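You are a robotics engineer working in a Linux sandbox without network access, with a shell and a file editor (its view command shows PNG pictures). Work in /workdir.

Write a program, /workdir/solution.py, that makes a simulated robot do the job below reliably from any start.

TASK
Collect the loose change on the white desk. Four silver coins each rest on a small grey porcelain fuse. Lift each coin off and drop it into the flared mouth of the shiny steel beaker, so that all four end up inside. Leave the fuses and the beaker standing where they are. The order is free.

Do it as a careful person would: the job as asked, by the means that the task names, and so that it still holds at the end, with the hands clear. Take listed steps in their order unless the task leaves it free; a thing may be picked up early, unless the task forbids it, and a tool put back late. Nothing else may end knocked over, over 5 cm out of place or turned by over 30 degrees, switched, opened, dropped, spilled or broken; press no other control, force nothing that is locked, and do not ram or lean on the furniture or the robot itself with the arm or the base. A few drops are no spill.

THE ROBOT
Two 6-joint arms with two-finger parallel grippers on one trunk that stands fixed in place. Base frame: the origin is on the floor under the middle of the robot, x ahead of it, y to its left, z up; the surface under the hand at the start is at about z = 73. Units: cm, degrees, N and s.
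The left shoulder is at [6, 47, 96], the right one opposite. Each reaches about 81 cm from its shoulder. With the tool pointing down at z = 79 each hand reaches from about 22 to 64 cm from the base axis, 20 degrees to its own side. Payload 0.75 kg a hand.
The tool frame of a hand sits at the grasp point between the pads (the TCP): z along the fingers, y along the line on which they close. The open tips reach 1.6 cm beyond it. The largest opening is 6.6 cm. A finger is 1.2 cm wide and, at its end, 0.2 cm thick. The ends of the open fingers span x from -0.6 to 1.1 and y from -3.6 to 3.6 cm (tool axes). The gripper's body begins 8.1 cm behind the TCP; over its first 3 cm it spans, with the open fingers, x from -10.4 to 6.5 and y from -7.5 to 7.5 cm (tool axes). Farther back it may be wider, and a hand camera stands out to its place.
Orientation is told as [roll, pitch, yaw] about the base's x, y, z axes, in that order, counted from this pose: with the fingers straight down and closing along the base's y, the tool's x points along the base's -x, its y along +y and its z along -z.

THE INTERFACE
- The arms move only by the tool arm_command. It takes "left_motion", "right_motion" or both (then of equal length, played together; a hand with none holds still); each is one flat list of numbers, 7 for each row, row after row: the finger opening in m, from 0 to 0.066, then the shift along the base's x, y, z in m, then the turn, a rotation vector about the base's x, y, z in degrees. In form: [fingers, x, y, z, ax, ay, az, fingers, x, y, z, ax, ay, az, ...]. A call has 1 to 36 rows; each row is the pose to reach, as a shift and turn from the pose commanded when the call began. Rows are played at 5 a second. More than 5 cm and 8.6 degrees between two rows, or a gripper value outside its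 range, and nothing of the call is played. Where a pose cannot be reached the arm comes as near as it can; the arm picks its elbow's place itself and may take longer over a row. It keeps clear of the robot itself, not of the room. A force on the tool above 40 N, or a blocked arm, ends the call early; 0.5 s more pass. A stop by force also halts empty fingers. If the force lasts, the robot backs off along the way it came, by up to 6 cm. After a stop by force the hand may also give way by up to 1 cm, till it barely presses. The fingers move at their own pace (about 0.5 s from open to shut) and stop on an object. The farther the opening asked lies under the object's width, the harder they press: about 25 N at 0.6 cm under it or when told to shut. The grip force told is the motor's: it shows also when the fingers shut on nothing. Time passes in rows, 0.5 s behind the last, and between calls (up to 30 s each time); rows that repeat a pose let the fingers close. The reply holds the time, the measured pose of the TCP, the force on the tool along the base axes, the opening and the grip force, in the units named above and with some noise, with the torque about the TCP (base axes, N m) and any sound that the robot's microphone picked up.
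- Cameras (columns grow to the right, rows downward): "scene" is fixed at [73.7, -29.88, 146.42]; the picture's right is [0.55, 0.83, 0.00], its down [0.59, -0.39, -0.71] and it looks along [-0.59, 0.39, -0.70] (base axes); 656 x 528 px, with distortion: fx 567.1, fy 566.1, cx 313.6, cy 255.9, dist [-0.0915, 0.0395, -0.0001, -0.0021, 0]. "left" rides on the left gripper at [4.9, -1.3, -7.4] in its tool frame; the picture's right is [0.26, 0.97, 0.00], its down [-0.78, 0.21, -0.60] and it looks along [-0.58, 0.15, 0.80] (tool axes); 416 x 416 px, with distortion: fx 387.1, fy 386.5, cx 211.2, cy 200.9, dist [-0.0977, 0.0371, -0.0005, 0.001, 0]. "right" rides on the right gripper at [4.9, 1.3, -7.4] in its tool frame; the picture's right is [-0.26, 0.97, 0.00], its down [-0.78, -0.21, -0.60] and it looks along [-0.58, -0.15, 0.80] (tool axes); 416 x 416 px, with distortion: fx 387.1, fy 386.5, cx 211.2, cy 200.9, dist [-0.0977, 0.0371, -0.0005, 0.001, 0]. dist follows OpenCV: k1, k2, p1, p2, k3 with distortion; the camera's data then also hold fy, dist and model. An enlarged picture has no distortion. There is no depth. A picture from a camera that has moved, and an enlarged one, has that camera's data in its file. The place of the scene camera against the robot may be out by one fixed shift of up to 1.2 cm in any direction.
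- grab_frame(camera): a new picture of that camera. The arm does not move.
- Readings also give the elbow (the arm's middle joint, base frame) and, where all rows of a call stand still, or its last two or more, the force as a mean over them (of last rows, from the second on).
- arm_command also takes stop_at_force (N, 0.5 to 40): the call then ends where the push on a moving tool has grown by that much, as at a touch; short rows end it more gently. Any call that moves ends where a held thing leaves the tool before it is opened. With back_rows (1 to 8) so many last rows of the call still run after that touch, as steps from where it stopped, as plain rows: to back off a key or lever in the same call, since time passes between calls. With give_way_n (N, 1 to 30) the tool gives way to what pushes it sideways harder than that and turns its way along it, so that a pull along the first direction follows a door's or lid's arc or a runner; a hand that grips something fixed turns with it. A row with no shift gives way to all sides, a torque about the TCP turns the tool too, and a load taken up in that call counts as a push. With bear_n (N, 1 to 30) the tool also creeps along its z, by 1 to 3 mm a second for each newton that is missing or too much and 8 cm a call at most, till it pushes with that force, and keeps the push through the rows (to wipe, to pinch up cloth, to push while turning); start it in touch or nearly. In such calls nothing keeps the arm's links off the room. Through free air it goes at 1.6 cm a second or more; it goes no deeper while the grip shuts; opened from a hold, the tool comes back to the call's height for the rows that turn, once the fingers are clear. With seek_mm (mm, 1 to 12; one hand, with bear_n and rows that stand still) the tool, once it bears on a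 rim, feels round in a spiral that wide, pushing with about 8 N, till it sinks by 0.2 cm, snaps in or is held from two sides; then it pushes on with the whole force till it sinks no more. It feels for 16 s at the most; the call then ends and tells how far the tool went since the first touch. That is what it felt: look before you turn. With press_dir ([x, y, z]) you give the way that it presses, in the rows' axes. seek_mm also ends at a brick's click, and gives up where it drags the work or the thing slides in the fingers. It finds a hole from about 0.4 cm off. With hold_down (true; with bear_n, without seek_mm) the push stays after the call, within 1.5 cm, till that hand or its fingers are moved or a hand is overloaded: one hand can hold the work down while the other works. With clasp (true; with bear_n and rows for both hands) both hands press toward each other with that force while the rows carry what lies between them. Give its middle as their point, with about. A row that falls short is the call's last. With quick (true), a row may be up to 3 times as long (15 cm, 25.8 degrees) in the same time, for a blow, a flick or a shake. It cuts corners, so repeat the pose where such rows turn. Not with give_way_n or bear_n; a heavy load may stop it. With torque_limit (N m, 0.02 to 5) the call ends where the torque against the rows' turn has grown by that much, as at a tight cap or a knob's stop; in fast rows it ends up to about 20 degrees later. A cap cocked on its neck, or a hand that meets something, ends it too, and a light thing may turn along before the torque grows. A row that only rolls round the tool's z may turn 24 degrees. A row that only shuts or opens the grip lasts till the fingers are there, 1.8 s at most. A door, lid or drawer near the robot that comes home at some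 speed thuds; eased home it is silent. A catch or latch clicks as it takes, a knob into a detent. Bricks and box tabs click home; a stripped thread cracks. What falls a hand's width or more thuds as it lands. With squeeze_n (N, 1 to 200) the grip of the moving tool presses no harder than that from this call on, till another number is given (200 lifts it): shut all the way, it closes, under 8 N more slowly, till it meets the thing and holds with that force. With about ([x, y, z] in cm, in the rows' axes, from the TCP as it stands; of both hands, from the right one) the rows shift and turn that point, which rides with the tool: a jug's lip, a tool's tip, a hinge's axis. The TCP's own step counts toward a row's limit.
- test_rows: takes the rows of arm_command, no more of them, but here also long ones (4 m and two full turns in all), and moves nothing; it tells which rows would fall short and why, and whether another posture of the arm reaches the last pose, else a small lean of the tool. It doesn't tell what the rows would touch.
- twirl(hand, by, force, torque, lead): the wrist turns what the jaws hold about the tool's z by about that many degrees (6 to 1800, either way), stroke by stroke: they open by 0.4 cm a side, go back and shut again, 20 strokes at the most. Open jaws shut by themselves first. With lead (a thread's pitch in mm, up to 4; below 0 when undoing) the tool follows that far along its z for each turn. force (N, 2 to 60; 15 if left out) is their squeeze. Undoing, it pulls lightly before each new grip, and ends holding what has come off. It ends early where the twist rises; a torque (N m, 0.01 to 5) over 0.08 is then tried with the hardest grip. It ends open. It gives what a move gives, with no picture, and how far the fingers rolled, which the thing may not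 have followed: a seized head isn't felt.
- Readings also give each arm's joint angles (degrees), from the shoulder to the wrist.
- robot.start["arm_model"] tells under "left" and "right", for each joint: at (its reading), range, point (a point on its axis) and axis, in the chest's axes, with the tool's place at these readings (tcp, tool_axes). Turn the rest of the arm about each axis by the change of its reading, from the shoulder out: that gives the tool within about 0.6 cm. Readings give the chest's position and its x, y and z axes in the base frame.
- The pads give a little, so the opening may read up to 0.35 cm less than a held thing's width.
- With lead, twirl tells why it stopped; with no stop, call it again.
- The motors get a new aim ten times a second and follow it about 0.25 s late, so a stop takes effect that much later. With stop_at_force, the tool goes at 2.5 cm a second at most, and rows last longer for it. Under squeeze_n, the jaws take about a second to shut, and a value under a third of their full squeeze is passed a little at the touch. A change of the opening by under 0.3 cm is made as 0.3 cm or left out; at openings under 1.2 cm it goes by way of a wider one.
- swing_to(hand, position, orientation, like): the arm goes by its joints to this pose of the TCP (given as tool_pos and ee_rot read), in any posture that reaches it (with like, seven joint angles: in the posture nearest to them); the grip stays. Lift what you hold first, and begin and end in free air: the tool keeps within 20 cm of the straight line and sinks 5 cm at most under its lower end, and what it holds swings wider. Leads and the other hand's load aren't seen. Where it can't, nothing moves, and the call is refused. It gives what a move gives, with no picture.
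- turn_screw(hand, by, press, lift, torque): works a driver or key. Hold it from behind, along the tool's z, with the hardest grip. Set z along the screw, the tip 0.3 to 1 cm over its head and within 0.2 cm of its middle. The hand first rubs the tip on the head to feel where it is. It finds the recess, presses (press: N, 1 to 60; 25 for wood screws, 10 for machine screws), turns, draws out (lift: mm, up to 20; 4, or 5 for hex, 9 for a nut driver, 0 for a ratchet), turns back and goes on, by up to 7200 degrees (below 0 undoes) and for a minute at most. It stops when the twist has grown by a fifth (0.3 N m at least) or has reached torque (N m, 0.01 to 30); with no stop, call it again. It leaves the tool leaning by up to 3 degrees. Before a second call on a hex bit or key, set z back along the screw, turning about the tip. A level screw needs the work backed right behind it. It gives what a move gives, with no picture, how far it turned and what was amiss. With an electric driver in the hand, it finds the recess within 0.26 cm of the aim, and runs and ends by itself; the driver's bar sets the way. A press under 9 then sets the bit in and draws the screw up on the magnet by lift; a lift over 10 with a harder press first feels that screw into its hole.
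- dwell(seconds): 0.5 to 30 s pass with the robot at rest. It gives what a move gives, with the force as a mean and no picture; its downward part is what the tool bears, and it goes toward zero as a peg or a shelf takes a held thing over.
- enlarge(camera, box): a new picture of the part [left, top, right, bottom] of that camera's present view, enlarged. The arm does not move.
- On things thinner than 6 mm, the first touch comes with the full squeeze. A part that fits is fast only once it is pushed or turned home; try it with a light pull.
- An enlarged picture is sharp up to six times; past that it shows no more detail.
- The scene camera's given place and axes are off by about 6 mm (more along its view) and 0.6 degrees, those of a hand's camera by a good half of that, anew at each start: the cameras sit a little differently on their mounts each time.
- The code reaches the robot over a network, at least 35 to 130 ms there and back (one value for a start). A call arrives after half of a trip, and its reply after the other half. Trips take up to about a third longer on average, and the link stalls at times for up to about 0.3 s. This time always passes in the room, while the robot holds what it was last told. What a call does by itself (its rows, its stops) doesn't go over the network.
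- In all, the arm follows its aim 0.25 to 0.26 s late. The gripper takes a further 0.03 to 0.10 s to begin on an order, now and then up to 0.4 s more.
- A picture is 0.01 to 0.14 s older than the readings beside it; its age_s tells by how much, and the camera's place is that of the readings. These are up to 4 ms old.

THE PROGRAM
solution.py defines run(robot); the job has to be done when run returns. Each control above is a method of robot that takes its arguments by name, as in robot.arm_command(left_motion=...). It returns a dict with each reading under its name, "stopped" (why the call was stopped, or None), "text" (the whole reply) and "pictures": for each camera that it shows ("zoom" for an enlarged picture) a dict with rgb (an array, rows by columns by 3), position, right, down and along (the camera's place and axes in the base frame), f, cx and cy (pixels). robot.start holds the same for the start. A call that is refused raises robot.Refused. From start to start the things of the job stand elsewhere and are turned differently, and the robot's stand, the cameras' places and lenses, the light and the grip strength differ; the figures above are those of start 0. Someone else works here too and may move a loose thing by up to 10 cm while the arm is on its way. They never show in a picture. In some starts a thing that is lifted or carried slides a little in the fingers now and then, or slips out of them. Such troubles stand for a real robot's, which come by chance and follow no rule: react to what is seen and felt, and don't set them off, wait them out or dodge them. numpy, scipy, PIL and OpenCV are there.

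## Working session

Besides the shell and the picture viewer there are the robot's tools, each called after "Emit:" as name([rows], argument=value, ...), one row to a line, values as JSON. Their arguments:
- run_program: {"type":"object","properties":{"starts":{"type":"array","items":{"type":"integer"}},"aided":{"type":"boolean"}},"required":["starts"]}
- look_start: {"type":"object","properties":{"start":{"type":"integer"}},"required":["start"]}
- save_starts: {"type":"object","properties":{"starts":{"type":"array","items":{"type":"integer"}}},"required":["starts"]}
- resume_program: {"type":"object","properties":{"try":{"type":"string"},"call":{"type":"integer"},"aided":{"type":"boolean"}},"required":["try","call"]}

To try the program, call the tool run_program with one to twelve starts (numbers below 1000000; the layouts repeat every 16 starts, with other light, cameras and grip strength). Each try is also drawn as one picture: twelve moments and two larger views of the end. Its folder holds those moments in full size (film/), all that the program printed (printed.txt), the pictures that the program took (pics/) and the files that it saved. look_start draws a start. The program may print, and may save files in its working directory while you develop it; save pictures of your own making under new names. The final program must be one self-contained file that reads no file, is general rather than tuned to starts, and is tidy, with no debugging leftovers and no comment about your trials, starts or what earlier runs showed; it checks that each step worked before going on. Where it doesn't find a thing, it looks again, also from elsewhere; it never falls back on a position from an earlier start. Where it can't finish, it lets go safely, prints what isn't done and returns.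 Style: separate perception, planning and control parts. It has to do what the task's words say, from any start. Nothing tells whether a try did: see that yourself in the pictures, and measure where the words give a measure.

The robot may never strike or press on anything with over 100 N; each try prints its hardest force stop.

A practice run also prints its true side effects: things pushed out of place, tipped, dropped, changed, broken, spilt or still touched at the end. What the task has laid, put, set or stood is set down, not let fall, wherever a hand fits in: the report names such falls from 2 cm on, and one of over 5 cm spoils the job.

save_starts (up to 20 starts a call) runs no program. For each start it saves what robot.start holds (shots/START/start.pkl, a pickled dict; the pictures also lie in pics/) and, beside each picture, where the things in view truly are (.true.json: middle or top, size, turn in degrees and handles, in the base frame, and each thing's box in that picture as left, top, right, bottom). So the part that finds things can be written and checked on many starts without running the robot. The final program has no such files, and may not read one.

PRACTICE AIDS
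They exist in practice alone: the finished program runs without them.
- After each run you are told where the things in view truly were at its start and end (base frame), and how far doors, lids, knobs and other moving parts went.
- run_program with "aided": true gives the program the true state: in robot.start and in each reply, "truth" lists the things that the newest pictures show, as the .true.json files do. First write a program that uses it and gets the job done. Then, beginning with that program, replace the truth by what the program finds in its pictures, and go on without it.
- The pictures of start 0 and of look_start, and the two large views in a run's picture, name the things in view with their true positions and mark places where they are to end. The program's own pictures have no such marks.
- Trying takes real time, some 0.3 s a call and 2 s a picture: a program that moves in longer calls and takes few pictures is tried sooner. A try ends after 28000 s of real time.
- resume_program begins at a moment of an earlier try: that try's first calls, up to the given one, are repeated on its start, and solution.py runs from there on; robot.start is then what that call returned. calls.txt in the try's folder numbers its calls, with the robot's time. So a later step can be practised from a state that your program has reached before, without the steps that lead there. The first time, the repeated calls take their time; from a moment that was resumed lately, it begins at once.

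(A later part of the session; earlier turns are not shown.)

Emit:
run_program(starts=[1047,52311,7724,90210,333333,48613,615,271828,8086,123457,999001,40075])

```text
start 1047: the program ran to its end; ended at 156 s after 116 calls; force stops 0; side effects: none; picture: runs/010_start1047/film.png
truly, at the start (base frame, cm): coin middle [39.0, -13.0, 77.4], turned -90.0 degrees; steel beaker middle [40.8, 6.7, 78.5], turned 96.0 degrees; coin middle [33.0, -5.0, 77.4], turned -90.0 degrees; coin middle [33.0, 19.0, 77.4], turned -90.0 degrees; coin middle [39.0, 27.0, 77.4], turned -90.0 degrees; porcelain fuse middle [33.0, -5.0, 75.1], turned -90.0 degrees; porcelain fuse middle [39.0, -13.0, 75.1], turned -90.0 degrees; keyboard right key middle [49.2, -2.6, 74.3], slid to -0.0 (shut 0.0, open 0.3); keyboard left key middle [49.1, 1.2, 74.3], slid to -0.0 (shut 0.0, open 0.3); keyboard down key middle [51.3, -2.5, 74.3], slid to -0.0 (shut 0.0, open 0.3); computer mouse middle [49.0, -19.0, 74.9], turned -10.0 degrees; keyboard up key middle [51.2, 1.3, 74.3], slid to -0.0 (shut 0.0, open 0.3); porcelain fuse middle [33.0, 19.0, 75.1], turned -90.0 degrees; keyboard dot key middle [51.1, 4.6, 74.3], slid to -0.0 (shut 0.0, open 0.3); keyboard space key middle [48.8, 9.4, 74.3], slid to -0.0 (shut 0.0, open 0.3); keyboard del key middle [53.3, 1.4, 74.3], slid to -0.0 (shut 0.0, open 0.3)
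truly, at the end (base frame, cm): coin middle [41.2, 6.3, 73.5], turned -75.0 degrees; steel beaker middle [40.8, 6.7, 78.5], turned 96.0 degrees; coin middle [41.1, 6.7, 73.7], turned 31.0 degrees; coin middle [40.3, 6.8, 73.9], turned -92.0 degrees; coin middle [40.7, 6.2, 74.2], turned -108.0 degrees; document folder middle [35.0, -44.8, 74.7], turned -88.0 degrees; document folder middle [35.0, -44.8, 74.0], turned -89.0 degrees; document folder middle [35.0, -44.8, 73.3], turned -91.0 degrees; sticky note pad middle [45.0, -45.0, 75.5], turned -65.0 degrees; stapler arm middle [49.1, 51.9, 77.1], turned to -0.0 degrees (shut 0.0, open 9.0); porcelain fuse middle [39.0, 27.0, 75.1], turned -90.0 degrees; ballpoint pen middle [51.0, 41.0, 73.5], turned -10.0 degrees; stapler middle [49.0, 52.0, 74.6], turned -30.0 degrees; porcelain fuse middle [33.0, 19.0, 75.1], turned -90.0 degrees; keyboard ctrl key middle [48.3, 22.8, 74.3], slid to -0.0 (shut 0.0, open 0.3); lid middle [63.0, -28.5, 83.3], turned -90.0 degrees
truly, parts that move: keyboard right key slides from 0 (shut) to 3 (open) mm: -0 at the start, -0 to -0 on the way, -0 at the end; keyboard left key slides from 0 (shut) to 3 (open) mm: -0 at the start, -0 to -0 on the way, -0 at the end; keyboard down key slides from 0 (shut) to 3 (open) mm: -0 at the start, -0 to -0 on the way, -0 at the end; keyboard up key slides from 0 (shut) to 3 (open) mm: -0 at the start, -0 to -0 on the way, -0 at the end; keyboard dot key slides from 0 (shut) to 3 (open) mm: -0 at the start, -0 to -0 on the way, -0 at the end; keyboard space key slides from 0 (shut) to 3 (open) mm: -0 at the start, -0 to -0 on the way, -0 at the end; keyboard del key slides from 0 (shut) to 3 (open) mm: -0 at the start, -0 to -0 on the way, -0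 at the end; stapler arm turns from 0 (shut) to 9 (open) degrees: -0 at the start, -0 to -0 on the way, -0 at the end
Done: the coins are in the beaker.

start 52311: the program ran to its end; ended at 166 s after 130 calls; force stops 0; side effects: none; picture: runs/010_start52311/film.png
truly, at the start (base frame, cm): coin middle [39.0, -13.0, 77.4], turned -90.0 degrees; steel beaker middle [40.8, 6.7, 78.5], turned 96.0 degrees; coin middle [33.0, -5.0, 77.4], turned -90.0 degrees; coin middle [33.0, 19.0, 77.4], turned -90.0 degrees; coin middle [39.0, 27.0, 77.4], turned -90.0 degrees; porcelain fuse middle [33.0, -5.0, 75.1], turned -90.0 degrees; porcelain fuse middle [39.0, 27.0, 75.1], turned -90.0 degrees; porcelain fuse middle [39.0, -13.0, 75.1], turned -90.0 degrees; keyboard ctrl key middle [48.4, 22.8, 74.3], slid to -0.0 (shut 0.0, open 0.3); porcelain fuse middle [33.0, 19.0, 75.1], turned -90.0 degrees; keyboard fn key middle [48.5, 19.9, 74.3], slid to -0.0 (shut 0.0, open 0.3); keyboard shift key middle [50.5, 21.9, 74.3], slid to -0.0 (shut 0.0, open 0.3); keyboard alt key middle [48.6, 17.0, 74.3], slid to -0.0 (shut 0.0, open 0.3); keyboard caps key middle [52.6, 22.5, 74.3], slid to -0.0 (shut 0.0, open 0.3); keyboard y key middle [50.6, 18.6, 74.3], slid to -0.0 (shut 0.0, open 0.3); keyboard a key middle [52.7, 19.6, 74.3], slid to -0.0 (shut 0.0, open 0.3)
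truly, at the end (base frame, cm): coin middle [41.5, 7.0, 73.5], turned -80.0 degrees; steel beaker middle [40.8, 6.7, 78.5], turned 96.0 degrees; coin middle [40.4, 5.9, 73.9], turned -83.0 degrees; coin middle [41.1, 7.5, 73.7], turned -90.0 degrees; coin middle [40.7, 6.8, 74.2], turned -110.0 degrees; document folder middle [35.0, -44.8, 74.7], turned -88.0 degrees; document folder middle [35.0, -44.8, 74.0], turned -90.0 degrees; document folder middle [35.0, -44.8, 73.3], turned -91.0 degrees; sticky note pad middle [45.0, -45.0, 75.5], turned -65.0 degrees; stapler arm middle [49.1, 51.9, 77.1], turned to -0.0 degrees (shut 0.0, open 9.0); porcelain fuse middle [39.0, 27.0, 75.1], turned -90.0 degrees; ballpoint pen middle [51.0, 41.0, 73.5], turned -10.0 degrees; stapler middle [49.0, 52.0, 74.6], turned -30.0 degrees; porcelain fuse middle [33.0, 19.0, 75.1], turned -90.0 degrees; keyboard ctrl key middle [48.4, 22.8, 74.3], slid to -0.0 (shut 0.0, open 0.3); lid middle [63.0, -28.5, 83.3], turned -90.0 degrees
truly, parts that move: keyboard ctrl key slides from 0 (shut) to 3 (open) mm: -0 at the start, -0 to -0 on the way, -0 at the end; keyboard fn key slides from 0 (shut) to 3 (open) mm: -0 at the start, -0 to -0 on the way, -0 at the end; keyboard shift key slides from 0 (shut) to 3 (open) mm: -0 at the start, -0 to -0 on the way, -0 at the end; keyboard alt key slides from 0 (shut) to 3 (open) mm: -0 at the start, -0 to -0 on the way, -0 at the end; keyboard caps key slides from 0 (shut) to 3 (open) mm: -0 at the start, -0 to -0 on the way, -0 at the end; keyboard y key slides from 0 (shut) to 3 (open) mm: -0 at the start, -0 to -0 on the way, -0 at the end; keyboard a key slides from 0 (shut) to 3 (open) mm: -0 at the start, -0 to -0 on the way, -0 at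 the end; stapler arm turns from 0 (shut) to 9 (open) degrees: -0 at the start, -0 to -0 on the way, -0 at the end
Trying anew: the beaker is not right under the coin.
Trying anew: the beaker is not right under the coin.
Done: the coins are in the beaker.

start 7724: the program ran to its end; ended at 142 s after 113 calls; force stops 0; side effects: none; picture: runs/010_start7724/film.png
truly, at the start (base frame, cm): coin middle [44.0, -13.0, 77.4], turned -90.0 degrees; steel beaker middle [38.3, 6.3, 78.5], turned 71.0 degrees; coin middle [38.0, -5.0, 77.4], turned -90.0 degrees; coin middle [38.0, 19.0, 77.4], turned -90.0 degrees; coin middle [44.0, 27.0, 77.4], turned -90.0 degrees; porcelain fuse middle [38.0, -5.0, 75.1], turned -90.0 degrees; porcelain fuse middle [44.0, 27.0, 75.1], turned -90.0 degrees; porcelain fuse middle [38.0, 19.0, 75.1], turned -90.0 degrees; porcelain fuse middle [44.0, -13.0, 75.1], turned -90.0 degrees; keyboard ctrl key middle [53.4, 22.8, 74.3], slid to -0.0 (shut 0.0, open 0.3); keyboard fn key middle [53.5, 19.9, 74.3], slid to -0.0 (shut 0.0, open 0.3); keyboard shift key middle [55.5, 21.9, 74.3], slid to -0.0 (shut 0.0, open 0.3); keyboard alt key middle [53.6, 17.0, 74.3], slid to -0.0 (shut 0.0, open 0.3); keyboard y key middle [55.6, 18.5, 74.3], slid to -0.0 (shut 0.0, open 0.3); keyboard caps key middle [57.6, 22.5, 74.3], slid to -0.0 (shut 0.0, open 0.3); keyboard x key middle [55.7, 16.6, 74.3], slid to -0.0 (shut 0.0, open 0.3)
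truly, at the end (base frame, cm): steel beaker middle [38.3, 6.3, 78.5], turned 71.0 degrees; coin middle [38.4, 5.6, 73.7], turned -97.0 degrees; coin middle [38.4, 6.5, 73.9], turned -101.0 degrees; coin middle [37.7, 5.8, 74.2], turned -110.0 degrees; document folder middle [40.0, -44.8, 74.7], turned -88.0 degrees; document folder middle [40.0, -44.8, 74.0], turned -90.0 degrees; document folder middle [40.0, -44.8, 73.3], turned -91.0 degrees; sticky note pad middle [50.0, -45.0, 75.5], turned -65.0 degrees; porcelain fuse middle [44.0, 27.0, 75.1], turned -90.0 degrees; stapler arm middle [54.1, 51.9, 77.1], turned to -0.0 degrees (shut 0.0, open 9.0); porcelain fuse middle [38.0, 19.0, 75.1], turned -90.0 degrees; ballpoint pen middle [56.0, 41.0, 73.5], turned -10.0 degrees; stapler middle [54.0, 52.0, 74.6], turned -30.0 degrees; keyboard ctrl key middle [53.4, 22.8, 74.3], slid to -0.0 (shut 0.0, open 0.3); keyboard fn key middle [53.5, 19.9, 74.3], slid to -0.0 (shut 0.0, open 0.3); keyboard shift key middle [55.5, 21.9, 74.3], slid to -0.0 (shut 0.0, open 0.3)
truly, parts that move: keyboard ctrl key slides from 0 (shut) to 3 (open) mm: -0 at the start, -0 to -0 on the way, -0 at the end; keyboard fn key slides from 0 (shut) to 3 (open) mm: -0 at the start, -0 to -0 on the way, -0 at the end; keyboard shift key slides from 0 (shut) to 3 (open) mm: -0 at the start, -0 to -0 on the way, -0 at the end; keyboard alt key slides from 0 (shut) to 3 (open) mm: -0 at the start, -0 to -0 on the way, -0 at the end; keyboard y key slides from 0 (shut) to 3 (open) mm: -0 at the start, -0 to -0 on the way, -0 at the end; keyboard caps key slides from 0 (shut) to 3 (open) mm: -0 at the start, -0 to -0 on the way, -0 at the end; keyboard x key slides from 0 (shut) to 3 (open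) mm: -0 at the start, -0 to -0 on the way, -0 at the end; stapler arm turns from 0 (shut) to 9 (open) degrees: -0 at the start, -0 to -0 on the way, -0 at the end
Done: the coins are in the beaker.

start 90210: the program ran to its end; ended at 149 s after 114 calls; force stops 0; side effects: none; picture: runs/010_start90210/film.png
truly, at the start (base frame, cm): coin middle [44.0, -18.0, 77.4], turned -90.0 degrees; steel beaker middle [34.3, 6.0, 78.5], turned -1.0 degrees; coin middle [38.0, -10.0, 77.4], turned -90.0 degrees; coin middle [38.0, 14.0, 77.4], turned -90.0 degrees; coin middle [44.0, 22.0, 77.4], turned -90.0 degrees; porcelain fuse middle [38.0, -10.0, 75.1], turned -90.0 degrees; porcelain fuse middle [44.0, -18.0, 75.1], turned -90.0 degrees; porcelain fuse middle [38.0, 14.0, 75.1], turned -90.0 degrees; keyboard right key middle [54.2, -7.6, 74.3], slid to -0.0 (shut 0.0, open 0.3); computer mouse middle [54.0, -24.0, 74.9], turned -10.0 degrees; keyboard left key middle [54.1, -3.8, 74.3], slid to -0.0 (shut 0.0, open 0.3); keyboard down key middle [56.3, -7.6, 74.3], slid to -0.0 (shut 0.0, open 0.3); porcelain fuse middle [44.0, 22.0, 75.1], turned -90.0 degrees; keyboard up key middle [56.2, -3.7, 74.3], slid to -0.0 (shut 0.0, open 0.3); keyboard dot key middle [56.1, -0.4, 74.3], slid to -0.0 (shut 0.0, open 0.3); enter key middle [59.5, -7.4, 74.3], slid to -0.0 (shut 0.0, open 0.3)
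truly, at the end (base frame, cm): coin middle [34.0, 5.3, 73.5], turned -65.0 degrees; steel beaker middle [34.3, 6.0, 78.5], turned -1.0 degrees; coin middle [34.2, 6.7, 73.7], turned -18.0 degrees; coin middle [34.4, 6.2, 73.9], turned -50.0 degrees; coin middle [34.5, 5.1, 74.2], turned -110.0 degrees; document folder middle [40.0, -49.8, 74.7], turned -88.0 degrees; document folder middle [40.0, -49.8, 74.0], turned -90.0 degrees; document folder middle [40.0, -49.8, 73.3], turned -91.0 degrees; sticky note pad middle [50.0, -50.0, 75.5], turned -65.0 degrees; porcelain fuse middle [44.0, 22.0, 75.1], turned -90.0 degrees; stapler middle [54.0, 47.0, 74.6], turned -30.0 degrees; ballpoint pen middle [56.0, 36.0, 73.5], turned -10.0 degrees; porcelain fuse middle [44.0, -18.0, 75.1], turned -90.0 degrees; porcelain fuse middle [38.0, 14.0, 75.1], turned -90.0 degrees; computer mouse middle [54.0, -24.0, 74.9], turned -10.0 degrees; highlighter middle [60.0, -31.5, 73.9], turned -85.0 degrees
truly, parts that move: keyboard right key slides from 0 (shut) to 3 (open) mm: -0 at the start, -0 to -0 on the way, -0 at the end; keyboard left key slides from 0 (shut) to 3 (open) mm: -0 at the start, -0 to -0 on the way, -0 at the end; keyboard down key slides from 0 (shut) to 3 (open) mm: -0 at the start, -0 to -0 on the way, -0 at the end; keyboard up key slides from 0 (shut) to 3 (open) mm: -0 at the start, -0 to -0 on the way, -0 at the end; keyboard dot key slides from 0 (shut) to 3 (open) mm: -0 at the start, -0 to -0 on the way, -0 at the end; enter key slides from 0 (shut) to 3 (open) mm: -0 at the start, -0 to -0 on the way, -0 at the end; keyboard ctrl key slides from 0 (shut) to 3 (open) mm: -0 at the start, -0 to -0 on the way, -0 at the end; stapler arm turns from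 0 (shut) to 9 (open) degrees: -0 at the start, -0 to -0 on the way, -0 at the end
Done: the coins are in the beaker.

start 333333: the program ran to its end; ended at 148 s after 112 calls; force stops 0; side effects: none; picture: runs/010_start333333/film.png
truly, at the start (base frame, cm): coin middle [39.0, -18.0, 77.4], turned -90.0 degrees; steel beaker middle [30.6, 2.9, 78.5], turned -49.0 degrees; coin middle [33.0, -10.0, 77.4], turned -90.0 degrees; coin middle [33.0, 14.0, 77.4], turned -90.0 degrees; coin middle [39.0, 22.0, 77.4], turned -90.0 degrees; porcelain fuse middle [33.0, 14.0, 75.1], turned -90.0 degrees; porcelain fuse middle [33.0, -10.0, 75.1], turned -90.0 degrees; porcelain fuse middle [39.0, 22.0, 75.1], turned -90.0 degrees; porcelain fuse middle [39.0, -18.0, 75.1], turned -90.0 degrees; keyboard ctrl key middle [48.3, 17.8, 74.3], slid to -0.0 (shut 0.0, open 0.3); keyboard fn key middle [48.4, 14.9, 74.3], slid to -0.0 (shut 0.0, open 0.3); keyboard alt key middle [48.6, 12.0, 74.3], slid to -0.0 (shut 0.0, open 0.3); keyboard shift key middle [50.5, 16.9, 74.3], slid to -0.0 (shut 0.0, open 0.3); keyboard y key middle [50.6, 13.6, 74.3], slid to -0.0 (shut 0.0, open 0.3); keyboard x key middle [50.7, 11.6, 74.3], slid to -0.0 (shut 0.0, open 0.3); keyboard c key middle [50.7, 9.7, 74.3], slid to -0.0 (shut 0.0, open 0.3)
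truly, at the end (base frame, cm): coin middle [30.7, 2.9, 73.5], turned -73.0 degrees; steel beaker middle [30.6, 2.9, 78.5], turned -49.0 degrees; coin middle [29.8, 3.1, 73.7], turned -132.0 degrees; coin middle [30.7, 3.0, 73.9], turned -83.0 degrees; coin middle [30.7, 3.2, 74.2], turned -111.0 degrees; document folder middle [35.0, -49.8, 74.7], turned -88.0 degrees; document folder middle [35.0, -49.8, 74.0], turned -89.0 degrees; document folder middle [35.0, -49.8, 73.3], turned -91.0 degrees; stapler arm middle [49.1, 46.9, 77.1], turned to -0.0 degrees (shut 0.0, open 9.0); sticky note pad middle [45.0, -50.0, 75.5], turned -65.0 degrees; stapler middle [49.0, 47.0, 74.6], turned -30.0 degrees; porcelain fuse middle [39.0, 22.0, 75.1], turned -90.0 degrees; ballpoint pen middle [51.0, 36.0, 73.5], turned -10.0 degrees; porcelain fuse middle [39.0, -18.0, 75.1], turned -90.0 degrees; computer mouse middle [49.0, -24.0, 74.9], turned -10.0 degrees; lid middle [63.0, -33.5, 83.3], turned -90.0 degrees
truly, parts that move: keyboard ctrl key slides from 0 (shut) to 3 (open) mm: -0 at the start, -0 to -0 on the way, -0 at the end; keyboard fn key slides from 0 (shut) to 3 (open) mm: -0 at the start, -0 to -0 on the way, -0 at the end; keyboard alt key slides from 0 (shut) to 3 (open) mm: -0 at the start, -0 to -0 on the way, -0 at the end; keyboard shift key slides from 0 (shut) to 3 (open) mm: -0 at the start, -0 to -0 on the way, -0 at the end; keyboard y key slides from 0 (shut) to 3 (open) mm: -0 at the start, -0 to -0 on the way, -0 at the end; keyboard x key slides from 0 (shut) to 3 (open) mm: -0 at the start, -0 to -0 on the way, -0 at the end; keyboard c key slides from 0 (shut) to 3 (open) mm: -0 at the start, -0 to -0 on the way, -0 at the end; stapler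 arm turns from 0 (shut) to 9 (open) degrees: -0 at the start, -0 to -0 on the way, -0 at the end
Done: the coins are in the beaker.

start 48613: the program ran to its end; ended at 141 s after 118 calls; force stops 0; side effects: none; picture: runs/010_start48613/film.png
truly, at the start (base frame, cm): coin middle [39.0, -18.0, 77.4], turned -90.0 degrees; steel beaker middle [30.6, 2.9, 78.5], turned -49.0 degrees; coin middle [33.0, -10.0, 77.4], turned -90.0 degrees; coin middle [33.0, 14.0, 77.4], turned -90.0 degrees; coin middle [39.0, 22.0, 77.4], turned -90.0 degrees; porcelain fuse middle [33.0, 14.0, 75.1], turned -90.0 degrees; porcelain fuse middle [33.0, -10.0, 75.1], turned -90.0 degrees; porcelain fuse middle [39.0, -18.0, 75.1], turned -90.0 degrees; porcelain fuse middle [39.0, 22.0, 75.1], turned -90.0 degrees; keyboard fn key middle [48.4, 14.9, 74.3], slid to -0.0 (shut 0.0, open 0.3); keyboard alt key middle [48.6, 12.0, 74.3], slid to -0.0 (shut 0.0, open 0.3); keyboard ctrl key middle [48.3, 17.8, 74.3], slid to -0.0 (shut 0.0, open 0.3); keyboard right key middle [49.2, -7.6, 74.3], slid to -0.0 (shut 0.0, open 0.3); keyboard y key middle [50.6, 13.6, 74.3], slid to -0.0 (shut 0.0, open 0.3); keyboard shift key middle [50.5, 16.9, 74.3], slid to -0.0 (shut 0.0, open 0.3); keyboard x key middle [50.7, 11.6, 74.3], slid to -0.0 (shut 0.0, open 0.3)
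truly, at the end (base frame, cm): coin middle [30.7, 3.1, 73.5], turned -68.0 degrees; steel beaker middle [30.6, 2.9, 78.5], turned -49.0 degrees; coin middle [30.6, 3.0, 73.7], turned -74.0 degrees; coin middle [30.5, 2.8, 73.9], turned -83.0 degrees; coin middle [30.0, 3.0, 74.2], turned -95.0 degrees; document folder middle [35.0, -49.8, 74.7], turned -88.0 degrees; document folder middle [35.0, -49.8, 74.0], turned -89.0 degrees; document folder middle [35.0, -49.8, 73.3], turned -91.0 degrees; sticky note pad middle [45.0, -50.0, 75.5], turned -65.0 degrees; stapler arm middle [49.1, 46.9, 77.1], turned to -0.0 degrees (shut 0.0, open 9.0); stapler middle [49.0, 47.0, 74.6], turned -30.0 degrees; porcelain fuse middle [39.0, 22.0, 75.1], turned -90.0 degrees; ballpoint pen middle [51.0, 36.0, 73.5], turned -10.0 degrees; porcelain fuse middle [39.0, -18.0, 75.1], turned -90.0 degrees; computer mouse middle [49.0, -24.0, 74.9], turned -10.0 degrees; headset middle [54.9, 59.8, 75.9], turned -82.0 degrees
truly, parts that move: keyboard fn key slides from 0 (shut) to 3 (open) mm: -0 at the start, -0 to -0 on the way, -0 at the end; keyboard alt key slides from 0 (shut) to 3 (open) mm: -0 at the start, -0 to -0 on the way, -0 at the end; keyboard ctrl key slides from 0 (shut) to 3 (open) mm: -0 at the start, -0 to -0 on the way, -0 at the end; keyboard right key slides from 0 (shut) to 3 (open) mm: -0 at the start, -0 to -0 on the way, -0 at the end; keyboard y key slides from 0 (shut) to 3 (open) mm: -0 at the start, -0 to -0 on the way, -0 at the end; keyboard shift key slides from 0 (shut) to 3 (open) mm: -0 at the start, -0 to -0 on the way, -0 at the end; keyboard x key slides from 0 (shut) to 3 (open) mm: -0 at the start, -0 to -0 on the way, -0 at the end; stapler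 arm turns from 0 (shut) to 9 (open) degrees: -0 at the start, -0 to -0 on the way, -0 at the end
Done: the coins are in the beaker.

start 615: the program ran to its end; ended at 150 s after 112 calls; force stops 0; side effects: none; picture: runs/010_start615/film.png
truly, at the start (base frame, cm): coin middle [39.0, -13.0, 77.4], turned -90.0 degrees; steel beaker middle [40.8, 6.7, 78.5], turned 96.0 degrees; coin middle [33.0, -5.0, 77.4], turned -90.0 degrees; coin middle [33.0, 19.0, 77.4], turned -90.0 degrees; coin middle [39.0, 27.0, 77.4], turned -90.0 degrees; porcelain fuse middle [33.0, -5.0, 75.1], turned -90.0 degrees; porcelain fuse middle [39.0, -13.0, 75.1], turned -90.0 degrees; keyboard right key middle [49.2, -2.6, 74.3], slid to -0.0 (shut 0.0, open 0.3); computer mouse middle [49.0, -19.0, 74.9], turned -10.0 degrees; keyboard down key middle [51.3, -2.5, 74.3], slid to -0.0 (shut 0.0, open 0.3); porcelain fuse middle [33.0, 19.0, 75.1], turned -90.0 degrees; porcelain fuse middle [39.0, 27.0, 75.1], turned -90.0 degrees; keyboard up key middle [51.2, 1.3, 74.3], slid to -0.0 (shut 0.0, open 0.3); enter key middle [54.5, -2.4, 74.3], slid to -0.0 (shut 0.0, open 0.3); keyboard del key middle [53.3, 1.4, 74.3], slid to -0.0 (shut 0.0, open 0.3); keyboard l key middle [53.2, 4.2, 74.3], slid to -0.0 (shut 0.0, open 0.3)
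truly, at the end (base frame, cm): coin middle [40.8, 6.6, 73.5], turned -79.0 degrees; steel beaker middle [40.8, 6.7, 78.5], turned 96.0 degrees; coin middle [41.7, 7.0, 73.7], turned -110.0 degrees; coin middle [40.0, 6.2, 73.9], turned -92.0 degrees; coin middle [41.8, 6.6, 74.1], turned -111.0 degrees; document folder middle [35.0, -44.8, 74.7], turned -88.0 degrees; document folder middle [35.0, -44.8, 74.0], turned -89.0 degrees; document folder middle [35.0, -44.8, 73.3], turned -91.0 degrees; sticky note pad middle [45.0, -45.0, 75.5], turned -65.0 degrees; porcelain fuse middle [39.0, 27.0, 75.1], turned -90.0 degrees; ballpoint pen middle [51.0, 41.0, 73.5], turned -10.0 degrees; porcelain fuse middle [33.0, 19.0, 75.1], turned -90.0 degrees; keyboard ctrl key middle [48.3, 22.8, 74.3], slid to -0.0 (shut 0.0, open 0.3); lid middle [63.0, -28.5, 83.3], turned -90.0 degrees; keyboard shift key middle [50.5, 21.9, 74.3], slid to -0.0 (shut 0.0, open 0.3); keyboard fn key middle [48.4, 19.9, 74.3], slid to -0.0 (shut 0.0, open 0.3)
truly, parts that move: keyboard right key slides from 0 (shut) to 3 (open) mm: -0 at the start, -0 to -0 on the way, -0 at the end; keyboard down key slides from 0 (shut) to 3 (open) mm: -0 at the start, -0 to -0 on the way, -0 at the end; keyboard up key slides from 0 (shut) to 3 (open) mm: -0 at the start, -0 to -0 on the way, -0 at the end; enter key slides from 0 (shut) to 3 (open) mm: -0 at the start, -0 to -0 on the way, -0 at the end; keyboard del key slides from 0 (shut) to 3 (open) mm: -0 at the start, -0 to -0 on the way, -0 at the end; keyboard l key slides from 0 (shut) to 3 (open) mm: -0 at the start, -0 to -0 on the way, -0 at the end; keyboard ctrl key slides from 0 (shut) to 3 (open) mm: -0 at the start, -0 to -0 on the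 way, -0 at the end; keyboard fn key slides from 0 (shut) to 3 (open) mm: -0 at the start, -0 to -0 on the way, -0 at the end
Done: the coins are in the beaker.

start 271828: the program ran to its end; ended at 135 s after 113 calls; force stops 0; side effects: none; picture: runs/010_start271828/film.png
truly, at the start (base frame, cm): coin middle [44.0, -23.0, 77.4], turned -90.0 degrees; steel beaker middle [38.2, -1.5, 78.5], turned 43.0 degrees; coin middle [38.0, -15.0, 77.4], turned -90.0 degrees; coin middle [38.0, 9.0, 77.4], turned -90.0 degrees; coin middle [44.0, 17.0, 77.4], turned -90.0 degrees; porcelain fuse middle [38.0, -15.0, 75.1], turned -90.0 degrees; porcelain fuse middle [44.0, -23.0, 75.1], turned -90.0 degrees; porcelain fuse middle [38.0, 9.0, 75.1], turned -90.0 degrees; keyboard right key middle [54.2, -12.6, 74.3], slid to -0.0 (shut 0.0, open 0.3); computer mouse middle [54.0, -29.0, 74.9], turned -10.0 degrees; keyboard left key middle [54.1, -8.8, 74.3], slid to -0.0 (shut 0.0, open 0.3); keyboard down key middle [56.3, -12.6, 74.3], slid to -0.0 (shut 0.0, open 0.3); keyboard up key middle [56.2, -8.7, 74.3], slid to -0.0 (shut 0.0, open 0.3); porcelain fuse middle [44.0, 17.0, 75.1], turned -90.0 degrees; enter key middle [59.5, -12.4, 74.3], slid to -0.0 (shut 0.0, open 0.3); keyboard dot key middle [56.1, -5.4, 74.3], slid to -0.0 (shut 0.0, open 0.3)
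truly, at the end (base frame, cm): coin middle [38.4, -1.4, 73.5], turned -69.0 degrees; steel beaker middle [38.2, -1.5, 78.5], turned 43.0 degrees; coin middle [38.6, -2.2, 73.7], turned -80.0 degrees; coin middle [38.0, -1.4, 73.9], turned -87.0 degrees; coin middle [38.5, -1.7, 74.2], turned -104.0 degrees; document folder middle [40.0, -54.8, 74.7], turned -88.0 degrees; document folder middle [40.0, -54.8, 74.0], turned -90.0 degrees; document folder middle [40.0, -54.8, 73.3], turned -91.0 degrees; sticky note pad middle [50.0, -55.0, 75.5], turned -65.0 degrees; porcelain fuse middle [44.0, -23.0, 75.1], turned -90.0 degrees; computer mouse middle [54.0, -29.0, 74.9], turned -10.0 degrees; porcelain fuse middle [38.0, -15.0, 75.1], turned -90.0 degrees; porcelain fuse middle [44.0, 17.0, 75.1], turned -90.0 degrees; highlighter middle [60.0, -36.5, 73.9], turned -85.0 degrees; lid middle [68.0, -38.5, 83.3], turned -90.0 degrees; pencil middle [69.9, -42.8, 81.9], turned 94.0 degrees
truly, parts that move: keyboard right key slides from 0 (shut) to 3 (open) mm: -0 at the start, -0 to -0 on the way, -0 at the end; keyboard left key slides from 0 (shut) to 3 (open) mm: -0 at the start, -0 to -0 on the way, -0 at the end; keyboard down key slides from 0 (shut) to 3 (open) mm: -0 at the start, -0 to -0 on the way, -0 at the end; keyboard up key slides from 0 (shut) to 3 (open) mm: -0 at the start, -0 to -0 on the way, -0 at the end; enter key slides from 0 (shut) to 3 (open) mm: -0 at the start, -0 to -0 on the way, -0 at the end; keyboard dot key slides from 0 (shut) to 3 (open) mm: -0 at the start, -0 to -0 on the way, -0 at the end; keyboard alt key slides from 0 (shut) to 3 (open) mm: -0 at the start, -0 to -0 on the way, -0 at the end; keyboard fn key slides from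 0 (shut) to 3 (open) mm: -0 at the start, -0 to -0 on the way, -0 at the end
Done: the coins are in the beaker.

start 8086: the program ran to its end; ended at 143 s after 115 calls; force stops 0; side effects: none; picture: runs/010_start8086/film.png
truly, at the start (base frame, cm): coin middle [44.0, -18.0, 77.4], turned -90.0 degrees; steel beaker middle [41.1, -0.9, 78.5], turned 0.0 degrees; coin middle [38.0, -10.0, 77.4], turned -90.0 degrees; coin middle [38.0, 14.0, 77.4], turned -90.0 degrees; coin middle [44.0, 22.0, 77.4], turned -90.0 degrees; porcelain fuse middle [38.0, 14.0, 75.1], turned -90.0 degrees; porcelain fuse middle [44.0, 22.0, 75.1], turned -90.0 degrees; porcelain fuse middle [38.0, -10.0, 75.1], turned -90.0 degrees; porcelain fuse middle [44.0, -18.0, 75.1], turned -90.0 degrees; keyboard fn key middle [53.5, 14.9, 74.3], slid to -0.0 (shut 0.0, open 0.3); keyboard ctrl key middle [53.4, 17.8, 74.3], slid to -0.0 (shut 0.0, open 0.3); keyboard alt key middle [53.6, 12.0, 74.3], slid to -0.0 (shut 0.0, open 0.3); keyboard y key middle [55.6, 13.5, 74.3], slid to -0.0 (shut 0.0, open 0.3); keyboard shift key middle [55.5, 16.9, 74.3], slid to -0.0 (shut 0.0, open 0.3); keyboard x key middle [55.7, 11.6, 74.3], slid to -0.0 (shut 0.0, open 0.3); keyboard space key middle [53.8, 4.4, 74.3], slid to -0.0 (shut 0.0, open 0.3)
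truly, at the end (base frame, cm): coin middle [41.1, -1.4, 73.5], turned -80.0 degrees; steel beaker middle [41.1, -0.9, 78.5], turned 0.0 degrees; coin middle [41.7, -0.3, 73.7], turned 7.0 degrees; coin middle [40.9, -0.8, 73.9], turned -94.0 degrees; coin middle [40.7, -1.3, 74.2], turned -111.0 degrees; document folder middle [40.0, -49.8, 74.7], turned -88.0 degrees; document folder middle [40.0, -49.8, 74.0], turned -90.0 degrees; document folder middle [40.0, -49.8, 73.3], turned -91.0 degrees; sticky note pad middle [50.0, -50.0, 75.5], turned -65.0 degrees; porcelain fuse middle [44.0, 22.0, 75.1], turned -90.0 degrees; porcelain fuse middle [44.0, -18.0, 75.1], turned -90.0 degrees; porcelain fuse middle [38.0, 14.0, 75.1], turned -90.0 degrees; computer mouse middle [54.0, -24.0, 74.9], turned -10.0 degrees; highlighter middle [60.0, -31.5, 73.9], turned -85.0 degrees; lid middle [68.0, -33.5, 83.3], turned -90.0 degrees; porcelain fuse middle [38.0, -10.0, 75.1], turned -90.0 degrees
truly, parts that move: keyboard fn key slides from 0 (shut) to 3 (open) mm: -0 at the start, -0 to -0 on the way, -0 at the end; keyboard ctrl key slides from 0 (shut) to 3 (open) mm: -0 at the start, -0 to -0 on the way, -0 at the end; keyboard alt key slides from 0 (shut) to 3 (open) mm: -0 at the start, -0 to -0 on the way, -0 at the end; keyboard y key slides from 0 (shut) to 3 (open) mm: -0 at the start, -0 to -0 on the way, -0 at the end; keyboard shift key slides from 0 (shut) to 3 (open) mm: -0 at the start, -0 to -0 on the way, -0 at the end; keyboard x key slides from 0 (shut) to 3 (open) mm: -0 at the start, -0 to -0 on the way, -0 at the end; keyboard space key slides from 0 (shut) to 3 (open) mm: -0 at the start, -0 to -0 on the way, -0 at the end; stapler arm turns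 from 0 (shut) to 9 (open) degrees: -0 at the start, -0 to -0 on the way, -0 at the end
Done: the coins are in the beaker.

start 123457: the program ran to its end; ended at 136 s after 109 calls; force stops 0; side effects: none; picture: runs/010_start123457/film.png
truly, at the start (base frame, cm): coin middle [44.0, -23.0, 77.4], turned -90.0 degrees; steel beaker middle [31.2, -5.2, 78.5], turned -54.0 degrees; coin middle [38.0, -15.0, 77.4], turned -90.0 degrees; coin middle [38.0, 9.0, 77.4], turned -90.0 degrees; coin middle [44.0, 17.0, 77.4], turned -90.0 degrees; porcelain fuse middle [38.0, 9.0, 75.1], turned -90.0 degrees; porcelain fuse middle [44.0, 17.0, 75.1], turned -90.0 degrees; porcelain fuse middle [38.0, -15.0, 75.1], turned -90.0 degrees; keyboard ctrl key middle [53.4, 12.8, 74.3], slid to -0.0 (shut 0.0, open 0.3); keyboard fn key middle [53.5, 9.9, 74.3], slid to -0.0 (shut 0.0, open 0.3); keyboard alt key middle [53.6, 7.0, 74.3], slid to -0.0 (shut 0.0, open 0.3); porcelain fuse middle [44.0, -23.0, 75.1], turned -90.0 degrees; keyboard shift key middle [55.5, 11.9, 74.3], slid to -0.0 (shut 0.0, open 0.3); keyboard y key middle [55.6, 8.5, 74.3], slid to -0.0 (shut 0.0, open 0.3); keyboard x key middle [55.7, 6.6, 74.3], slid to -0.0 (shut 0.0, open 0.3); keyboard c key middle [55.7, 4.7, 74.3], slid to -0.0 (shut 0.0, open 0.3)
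truly, at the end (base frame, cm): coin middle [31.3, -5.3, 73.5], turned -68.0 degrees; steel beaker middle [31.2, -5.2, 78.5], turned -54.0 degrees; coin middle [31.2, -5.2, 73.7], turned -61.0 degrees; coin middle [30.9, -4.8, 73.9], turned -113.0 degrees; coin middle [31.5, -6.1, 74.2], turned -115.0 degrees; document folder middle [40.0, -54.8, 74.7], turned -88.0 degrees; document folder middle [40.0, -54.8, 74.0], turned -90.0 degrees; document folder middle [40.0, -54.8, 73.3], turned -91.0 degrees; sticky note pad middle [50.0, -55.0, 75.5], turned -65.0 degrees; porcelain fuse middle [44.0, -23.0, 75.1], turned -90.0 degrees; computer mouse middle [54.0, -29.0, 74.9], turned -10.0 degrees; porcelain fuse middle [44.0, 17.0, 75.1], turned -90.0 degrees; porcelain fuse middle [38.0, -15.0, 75.1], turned -90.0 degrees; highlighter middle [60.0, -36.5, 73.9], turned -85.0 degrees; lid middle [68.0, -38.5, 83.3], turned -90.0 degrees; pencil middle [69.9, -42.8, 81.9], turned 94.0 degrees
truly, parts that move: keyboard ctrl key slides from 0 (shut) to 3 (open) mm: -0 at the start, -0 to -0 on the way, -0 at the end; keyboard fn key slides from 0 (shut) to 3 (open) mm: -0 at the start, -0 to -0 on the way, -0 at the end; keyboard alt key slides from 0 (shut) to 3 (open) mm: -0 at the start, -0 to -0 on the way, -0 at the end; keyboard shift key slides from 0 (shut) to 3 (open) mm: -0 at the start, -0 to -0 on the way, -0 at the end; keyboard y key slides from 0 (shut) to 3 (open) mm: -0 at the start, -0 to -0 on the way, -0 at the end; keyboard x key slides from 0 (shut) to 3 (open) mm: -0 at the start, -0 to -0 on the way, -0 at the end; keyboard c key slides from 0 (shut) to 3 (open) mm: -0 at the start, -0 to -0 on the way, -0 at the end; stapler arm turns from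 0 (shut) to 9 (open) degrees: -0 at the start, -0 to -0 on the way, -0 at the end
Done: the coins are in the beaker.

start 999001: the program ran to its end; ended at 150 s after 114 calls; force stops 0; side effects: none; picture: runs/010_start999001/film.png
truly, at the start (base frame, cm): coin middle [49.0, -18.0, 77.4], turned -90.0 degrees; steel beaker middle [39.2, 1.5, 78.5], turned -64.0 degrees; coin middle [43.0, -10.0, 77.4], turned -90.0 degrees; coin middle [43.0, 14.0, 77.4], turned -90.0 degrees; coin middle [49.0, 22.0, 77.4], turned -90.0 degrees; porcelain fuse middle [43.0, 14.0, 75.1], turned -90.0 degrees; porcelain fuse middle [49.0, 22.0, 75.1], turned -90.0 degrees; porcelain fuse middle [43.0, -10.0, 75.1], turned -90.0 degrees; porcelain fuse middle [49.0, -18.0, 75.1], turned -90.0 degrees; keyboard fn key middle [58.5, 14.9, 74.3], slid to -0.0 (shut 0.0, open 0.3); keyboard ctrl key middle [58.4, 17.8, 74.3], slid to -0.0 (shut 0.0, open 0.3); keyboard alt key middle [58.6, 12.0, 74.3], slid to -0.0 (shut 0.0, open 0.3); keyboard shift key middle [60.5, 16.9, 74.3], slid to -0.0 (shut 0.0, open 0.3); keyboard y key middle [60.6, 13.5, 74.3], slid to -0.0 (shut 0.0, open 0.3); keyboard space key middle [58.8, 4.4, 74.3], slid to -0.0 (shut 0.0, open 0.3); keyboard x key middle [60.7, 11.6, 74.3], slid to -0.0 (shut 0.0, open 0.3)
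truly, at the end (base frame, cm): coin middle [39.2, 1.2, 73.5], turned -66.0 degrees; steel beaker middle [39.2, 1.5, 78.5], turned -64.0 degrees; coin middle [39.4, 2.1, 73.7], turned -31.0 degrees; coin middle [40.1, 1.5, 73.9], turned -121.0 degrees; coin middle [39.9, 1.2, 74.2], turned -116.0 degrees; document folder middle [45.0, -49.8, 74.7], turned -88.0 degrees; document folder middle [45.0, -49.8, 74.0], turned -90.0 degrees; document folder middle [45.0, -49.8, 73.3], turned -91.0 degrees; sticky note pad middle [55.0, -50.0, 75.5], turned -65.0 degrees; porcelain fuse middle [49.0, 22.0, 75.1], turned -90.0 degrees; porcelain fuse middle [43.0, 14.0, 75.1], turned -90.0 degrees; porcelain fuse middle [49.0, -18.0, 75.1], turned -90.0 degrees; computer mouse middle [59.0, -24.0, 74.9], turned -10.0 degrees
truly, parts that move: keyboard fn key slides from 0 (shut) to 3 (open) mm: -0 at the start, -0 to -0 on the way, -0 at the end; keyboard ctrl key slides from 0 (shut) to 3 (open) mm: -0 at the start, -0 to -0 on the way, -0 at the end; keyboard alt key slides from 0 (shut) to 3 (open) mm: -0 at the start, -0 to -0 on the way, -0 at the end; keyboard shift key slides from 0 (shut) to 3 (open) mm: -0 at the start, -0 to -0 on the way, -0 at the end; keyboard y key slides from 0 (shut) to 3 (open) mm: -0 at the start, -0 to -0 on the way, -0 at the end; keyboard space key slides from 0 (shut) to 3 (open) mm: -0 at the start, -0 to -0 on the way, -0 at the end; keyboard x key slides from 0 (shut) to 3 (open) mm: -0 at the start, -0 to -0 on the way, -0 at the end; stapler arm turns from 0 (shut) to 9 (open) degrees: -0 at the start, -0 to -0 on the way, -0 at the end
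Done: the coins are in the beaker.

start 40075: the program ran to its end; ended at 208 s after 158 calls; force stops 0; side effects: none; picture: runs/010_start40075/film.png
truly, at the start (base frame, cm): coin middle [39.0, -13.0, 77.4], turned -90.0 degrees; steel beaker middle [35.6, 8.9, 78.5], turned -180.0 degrees; coin middle [33.0, -5.0, 77.4], turned -90.0 degrees; coin middle [33.0, 19.0, 77.4], turned -90.0 degrees; coin middle [39.0, 27.0, 77.4], turned -90.0 degrees; porcelain fuse middle [33.0, 19.0, 75.1], turned -90.0 degrees; porcelain fuse middle [39.0, 27.0, 75.1], turned -90.0 degrees; keyboard ctrl key middle [48.3, 22.8, 74.3], slid to -0.0 (shut 0.0, open 0.3); keyboard fn key middle [48.4, 19.9, 74.3], slid to -0.0 (shut 0.0, open 0.3); porcelain fuse middle [33.0, -5.0, 75.1], turned -90.0 degrees; keyboard alt key middle [48.6, 17.0, 74.3], slid to -0.0 (shut 0.0, open 0.3); keyboard shift key middle [50.5, 21.9, 74.3], slid to -0.0 (shut 0.0, open 0.3); keyboard y key middle [50.6, 18.6, 74.3], slid to -0.0 (shut 0.0, open 0.3); keyboard x key middle [50.7, 16.6, 74.3], slid to -0.0 (shut 0.0, open 0.3); keyboard c key middle [50.7, 14.7, 74.3], slid to -0.0 (shut 0.0, open 0.3); keyboard caps key middle [52.6, 22.5, 74.3], slid to -0.0 (shut 0.0, open 0.3)
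truly, at the end (base frame, cm): coin middle [35.8, 9.4, 74.2], turned -75.0 degrees; steel beaker middle [35.6, 8.9, 78.5], turned -180.0 degrees; coin middle [35.4, 9.4, 73.9], turned -100.0 degrees; document folder middle [35.6, -44.8, 74.7], turned -88.0 degrees; document folder middle [35.1, -44.8, 74.0], turned -90.0 degrees; document folder middle [35.0, -44.8, 73.3], turned -91.0 degrees; sticky note pad middle [45.6, -45.1, 75.5], turned -65.0 degrees; porcelain fuse middle [39.0, 27.0, 75.1], turned -90.0 degrees; ballpoint pen middle [51.0, 41.0, 73.5], turned -10.0 degrees; porcelain fuse middle [33.0, 19.0, 75.1], turned -90.0 degrees; keyboard ctrl key middle [48.3, 22.8, 74.3], slid to -0.0 (shut 0.0, open 0.3); keyboard shift key middle [50.5, 21.9, 74.3], slid to -0.0 (shut 0.0, open 0.3); lid middle [63.0, -28.5, 83.3], turned -90.0 degrees; keyboard fn key middle [48.4, 19.9, 74.3], slid to -0.0 (shut 0.0, open 0.3); keyboard caps key middle [52.6, 22.5, 74.3], slid to -0.0 (shut 0.0, open 0.3); computer mouse middle [49.0, -19.0, 74.9], turned -10.0 degrees
truly, parts that move: keyboard ctrl key slides from 0 (shut) to 3 (open) mm: -0 at the start, -0 to -0 on the way, -0 at the end; keyboard fn key slides from 0 (shut) to 3 (open) mm: -0 at the start, -0 to -0 on the way, -0 at the end; keyboard alt key slides from 0 (shut) to 3 (open) mm: -0 at the start, -0 to -0 on the way, -0 at the end; keyboard shift key slides from 0 (shut) to 3 (open) mm: -0 at the start, -0 to -0 on the way, -0 at the end; keyboard y key slides from 0 (shut) to 3 (open) mm: -0 at the start, -0 to -0 on the way, -0 at the end; keyboard x key slides from 0 (shut) to 3 (open) mm: -0 at the start, -0 to -0 on the way, -0 at the end; keyboard c key slides from 0 (shut) to 3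 (open) mm: -0 at the start, -0 to -0 on the way, -0 at the end; keyboard caps key slides from 0 (shut) to 3 (open) mm: -0 at the start, -0 to -0 on the way, -0 at the end
Trying anew: the right arm stopped: stopped in row 23 (right hand): the held thing left the tool; the commanded pose is now the measured one.
Trying anew: no coin shows near [37. 27. 71.].
Done: the coins are in the beaker.
```

```bash
cd /workdir; grep -v 'find_coins $' runs/010_start40075/trace.txt | cut -c1-175 | sed -n '8,200p' | grep -B22 -A22 'left the tool' | head -52; echo .....; grep -v 'find_coins $' runs/010_start52311/trace.txt | cut -c1-150 | grep -B7 -A4 'not right' | head -30
```

```text
    find_coins [ 39.   -13.08  77.48][ 0.3 -0.5] q1.00
22 t=28.7 r 6 o=5.0 [38.98, -13.02, 78.08] [0.0, 0.4, 46.6] gap 5.0 grip 0.0 F [1.0, 3.9, 5.6] 
23 grab_frame {'camera': 'right'}
    find_coins [ 39.01 -13.13  77.48][-0. -0.] q0.91
    nudge [ 0.2   0.07 -0.11]
24 t=30.3 r 4 o=5.0 [39.27, -12.88, 78.03] [-0.4, -0.5, 46.6] gap 5.0 grip 0.0 F [0.7, 0.2, 0.2] 
25 grab_frame {'camera': 'right'}
    find_coins [ 39.01 -13.13  77.45][0.1 0.2] q0.89
    nudge [-0.09 -0.08 -0.07]
26 t=31.7 r 3 o=5.0 [39.26, -12.87, 78.03] [-0.4, -0.5, 46.6] gap 5.0 grip 0.0 F [0.3, -1.1, -2.4] 
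27 grab_frame {'camera': 'right'}
    find_coins [ 39.01 -13.13  77.44][0.1 0.4] q0.91
    nudge [-0.08 -0.08 -0.09]
28 t=33.1 r 3 o=5.0 [39.11, -13.03, 78.07] [-0.4, 0.2, 46.7] gap 5.0 grip 0.0 F [-4.5, -5.8, 0.0] 
29 grab_frame {'camera': 'right'}
    find_coins [ 39.03 -13.11  77.47][0.  0.2] q0.95
30 t=36.2 r 6 o=0.0 [39.08, -12.95, 78.11] [-0.4, 0.2, 46.8] gap 2.96 grip 12.3 F [-3.1, -3.8, -0.2] 
31 t=38.2 r 7 o=0.0 [39.23, -12.77, 79.27] [-0.4, 0.6, 46.9] gap 2.96 grip 12.5 F [4.0, 2.7, -8.4] 
32 t=40.0 r 6 o=0.0 [39.29, -12.63, 88.48] [-0.4, 0.4, 46.9] gap 2.96 grip 12.1 F [0.4, -1.1, -8.3] 
33 t=42.8 r 11 o=0.0 [33.01, 5.64, 89.25] [-0.4, -10.0, 61.6] gap 2.96 grip 12.7 F [-13.2, -24.6, -2.3] 
34 grab_frame {'camera': 'right'}
    find_mouth None
35 t=49.1 r 27 o=0.0 [31.25, -40.75, 102.32] [0.0, -1.1, 11.6] gap 0.0 grip 14.1 F [-2.2, -2.2, -1.4] stopped in row 23 (right hand): the held thing left the tool; the command
>> Trying anew: the right arm stopped: stopped in row 23 (right hand): the held thing left the tool; the commanded pose is now the measured one.
36 t=52.3 r 13 o=6.6 [27.56, -9.38, 87.91] [-0.3, 1.0, 57.3] gap 6.6 grip 0.1 F [-4.1, -8.4, 2.7] 
37 grab_frame {'camera': 'right'}
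    find_coins [32.75 -4.9  77.45][-0.   0.3] q0.94
38 grab_frame {'camera': 'scene'}
    find_mouth [35.28  8.   84.  ] q0.75
39 t=54.9 r 5 o=5.0 [32.77, -4.96, 88.67] [-0.4, 0.6, 57.8] gap 5.0 grip 0.0 F [-10.8, -17.3, -2.1] 
40 t=57.1 r 8 o=5.0 [32.95, -4.6, 80.77] [-0.4, 0.5, 57.9] gap 5.0 grip 0.1 F [2.3, 1.9, 5.4] 
41 grab_frame {'camera': 'right'}
    find_coins [33.07 -5.12 77.46][0.3 0.4] q1.00
42 t=59.1 r 6 o=5.0 [33.22, -4.91, 77.72] [-0.2, 0.6, 57.4] gap 5.0 grip 0.0 F [0.2, 3.5, 5.4] 
43 grab_frame {'camera': 'right'}
    find_coins [33.04 -5.13 77.44][ 0.  -0.1] q0.97
44 t=62.3 r 6 o=0.0 [33.2, -5.04, 77.57] [-0.1, 1.0, 57.6] gap 2.84 grip 14.0 F [-4.8, -7.2, 5.1] 
45 t=64.7 r 9 o=0.0 [33.2, -5.11, 78.91] [-0.2, 1.4, 57.7] gap 2.84 grip 13.1 F [1.5, 2.9, -9.2] 
46 t=66.5 r 6 o=0.0 [33.14, -5.18, 88.64] [-0.2, 1.2, 57.7] gap 2.84 grip 13.3 F [-0.2, 0.3, -9.1] 
47 t=68.5 r 7 o=0.0 [33.29, 5.71, 89.27] [-0.5, -9.7, 61.6] gap 2.84 grip 13.5 F [-12.5, -26.2, -3.2] 
48 grab_frame {'camera': 'right'}
    find_mouth [35.49  8.9  84.  ] q0.87
49 t=70.1 r 4 o=0.0 [35.39, 8.73, 88.44] [-0.7, -20.5, 62.7] gap 2.84 grip 13.1 F [-3.3, -5.0, 4.4] 
50 t=71.5 r 4 o=0.0 [35.46, 8.98, 86.74] [-0.1, -21.6, 62.1] gap 2.84 grip 13.0 F [0.5, 0.4, 5.2] 
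51 grab_frame {'camera': 'right'}
    find_mouth [35.86  8.84 84.  ] q0.79
.....
34 t=43.2 r 10 o=0.0 [37.93, 3.85, 88.7] [1.7, -15.8, 56.5] gap 2.99 grip 14.6 F [-11.0, -18.6, 0.0] 
35 grab_frame {'camera': 'right'}
    find_mouth [41.97  8.72 84.  ] q0.51
36 t=45.1 r 6 o=0.0 [41.92, 8.52, 88.42] [1.2, -30.7, 57.9] gap 2.99 grip 14.4 F [-11.5, -15.7, 1.1] 
37 t=46.7 r 5 o=0.0 [41.8, 8.56, 86.44] [1.5, -31.1, 57.2] gap 2.99 grip 14.8 F [4.0, 3.4, 4.8] 
38 grab_frame {'camera': 'right'}
    find_mouth [40.43  7.94 84.  ] q0.58
>> Trying anew: the beaker is not right under the coin.
39 t=48.2 r 4 o=0.0 [41.89, 8.69, 88.32] [1.6, -30.7, 57.1] gap 2.99 grip 15.0 F [-1.7, -0.5, -8.4] 
40 t=49.5 r 4 o=0.0 [38.42, 4.73, 89.14] [1.3, -21.1, 57.1] gap 2.99 grip 14.6 F [13.3, 20.6, -2.8] 
41 grab_frame {'camera': 'right'}
    find_mouth [41.13  7.03 84.  ] q0.86
42 t=51.3 r 5 o=0.0 [41.12, 7.06, 89.0] [1.5, -25.3, 57.0] gap 2.99 grip 14.8 F [-13.0, -16.8, 0.0] 
43 t=52.8 r 5 o=0.0 [40.99, 6.83, 86.5] [1.7, -24.7, 56.8] gap 2.99 grip 14.5 F [3.0, 4.6, 6.1] 
44 grab_frame {'camera': 'right'}
    find_mouth None
>> Trying anew: the beaker is not right under the coin.
45 t=54.3 r 4 o=0.0 [41.19, 6.91, 88.18] [1.4, -24.5, 56.9] gap 2.99 grip 14.8 F [-1.4, -2.0, -7.7] 
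46 t=55.7 r 4 o=0.0 [37.99, 3.88, 89.24] [1.5, -16.0, 56.7] gap 2.99 grip 14.7 F [15.1, 21.9, -2.8] 
47 grab_frame {'camera': 'right'}
    find_mouth [41.13  6.94 84.  ] q0.87
```

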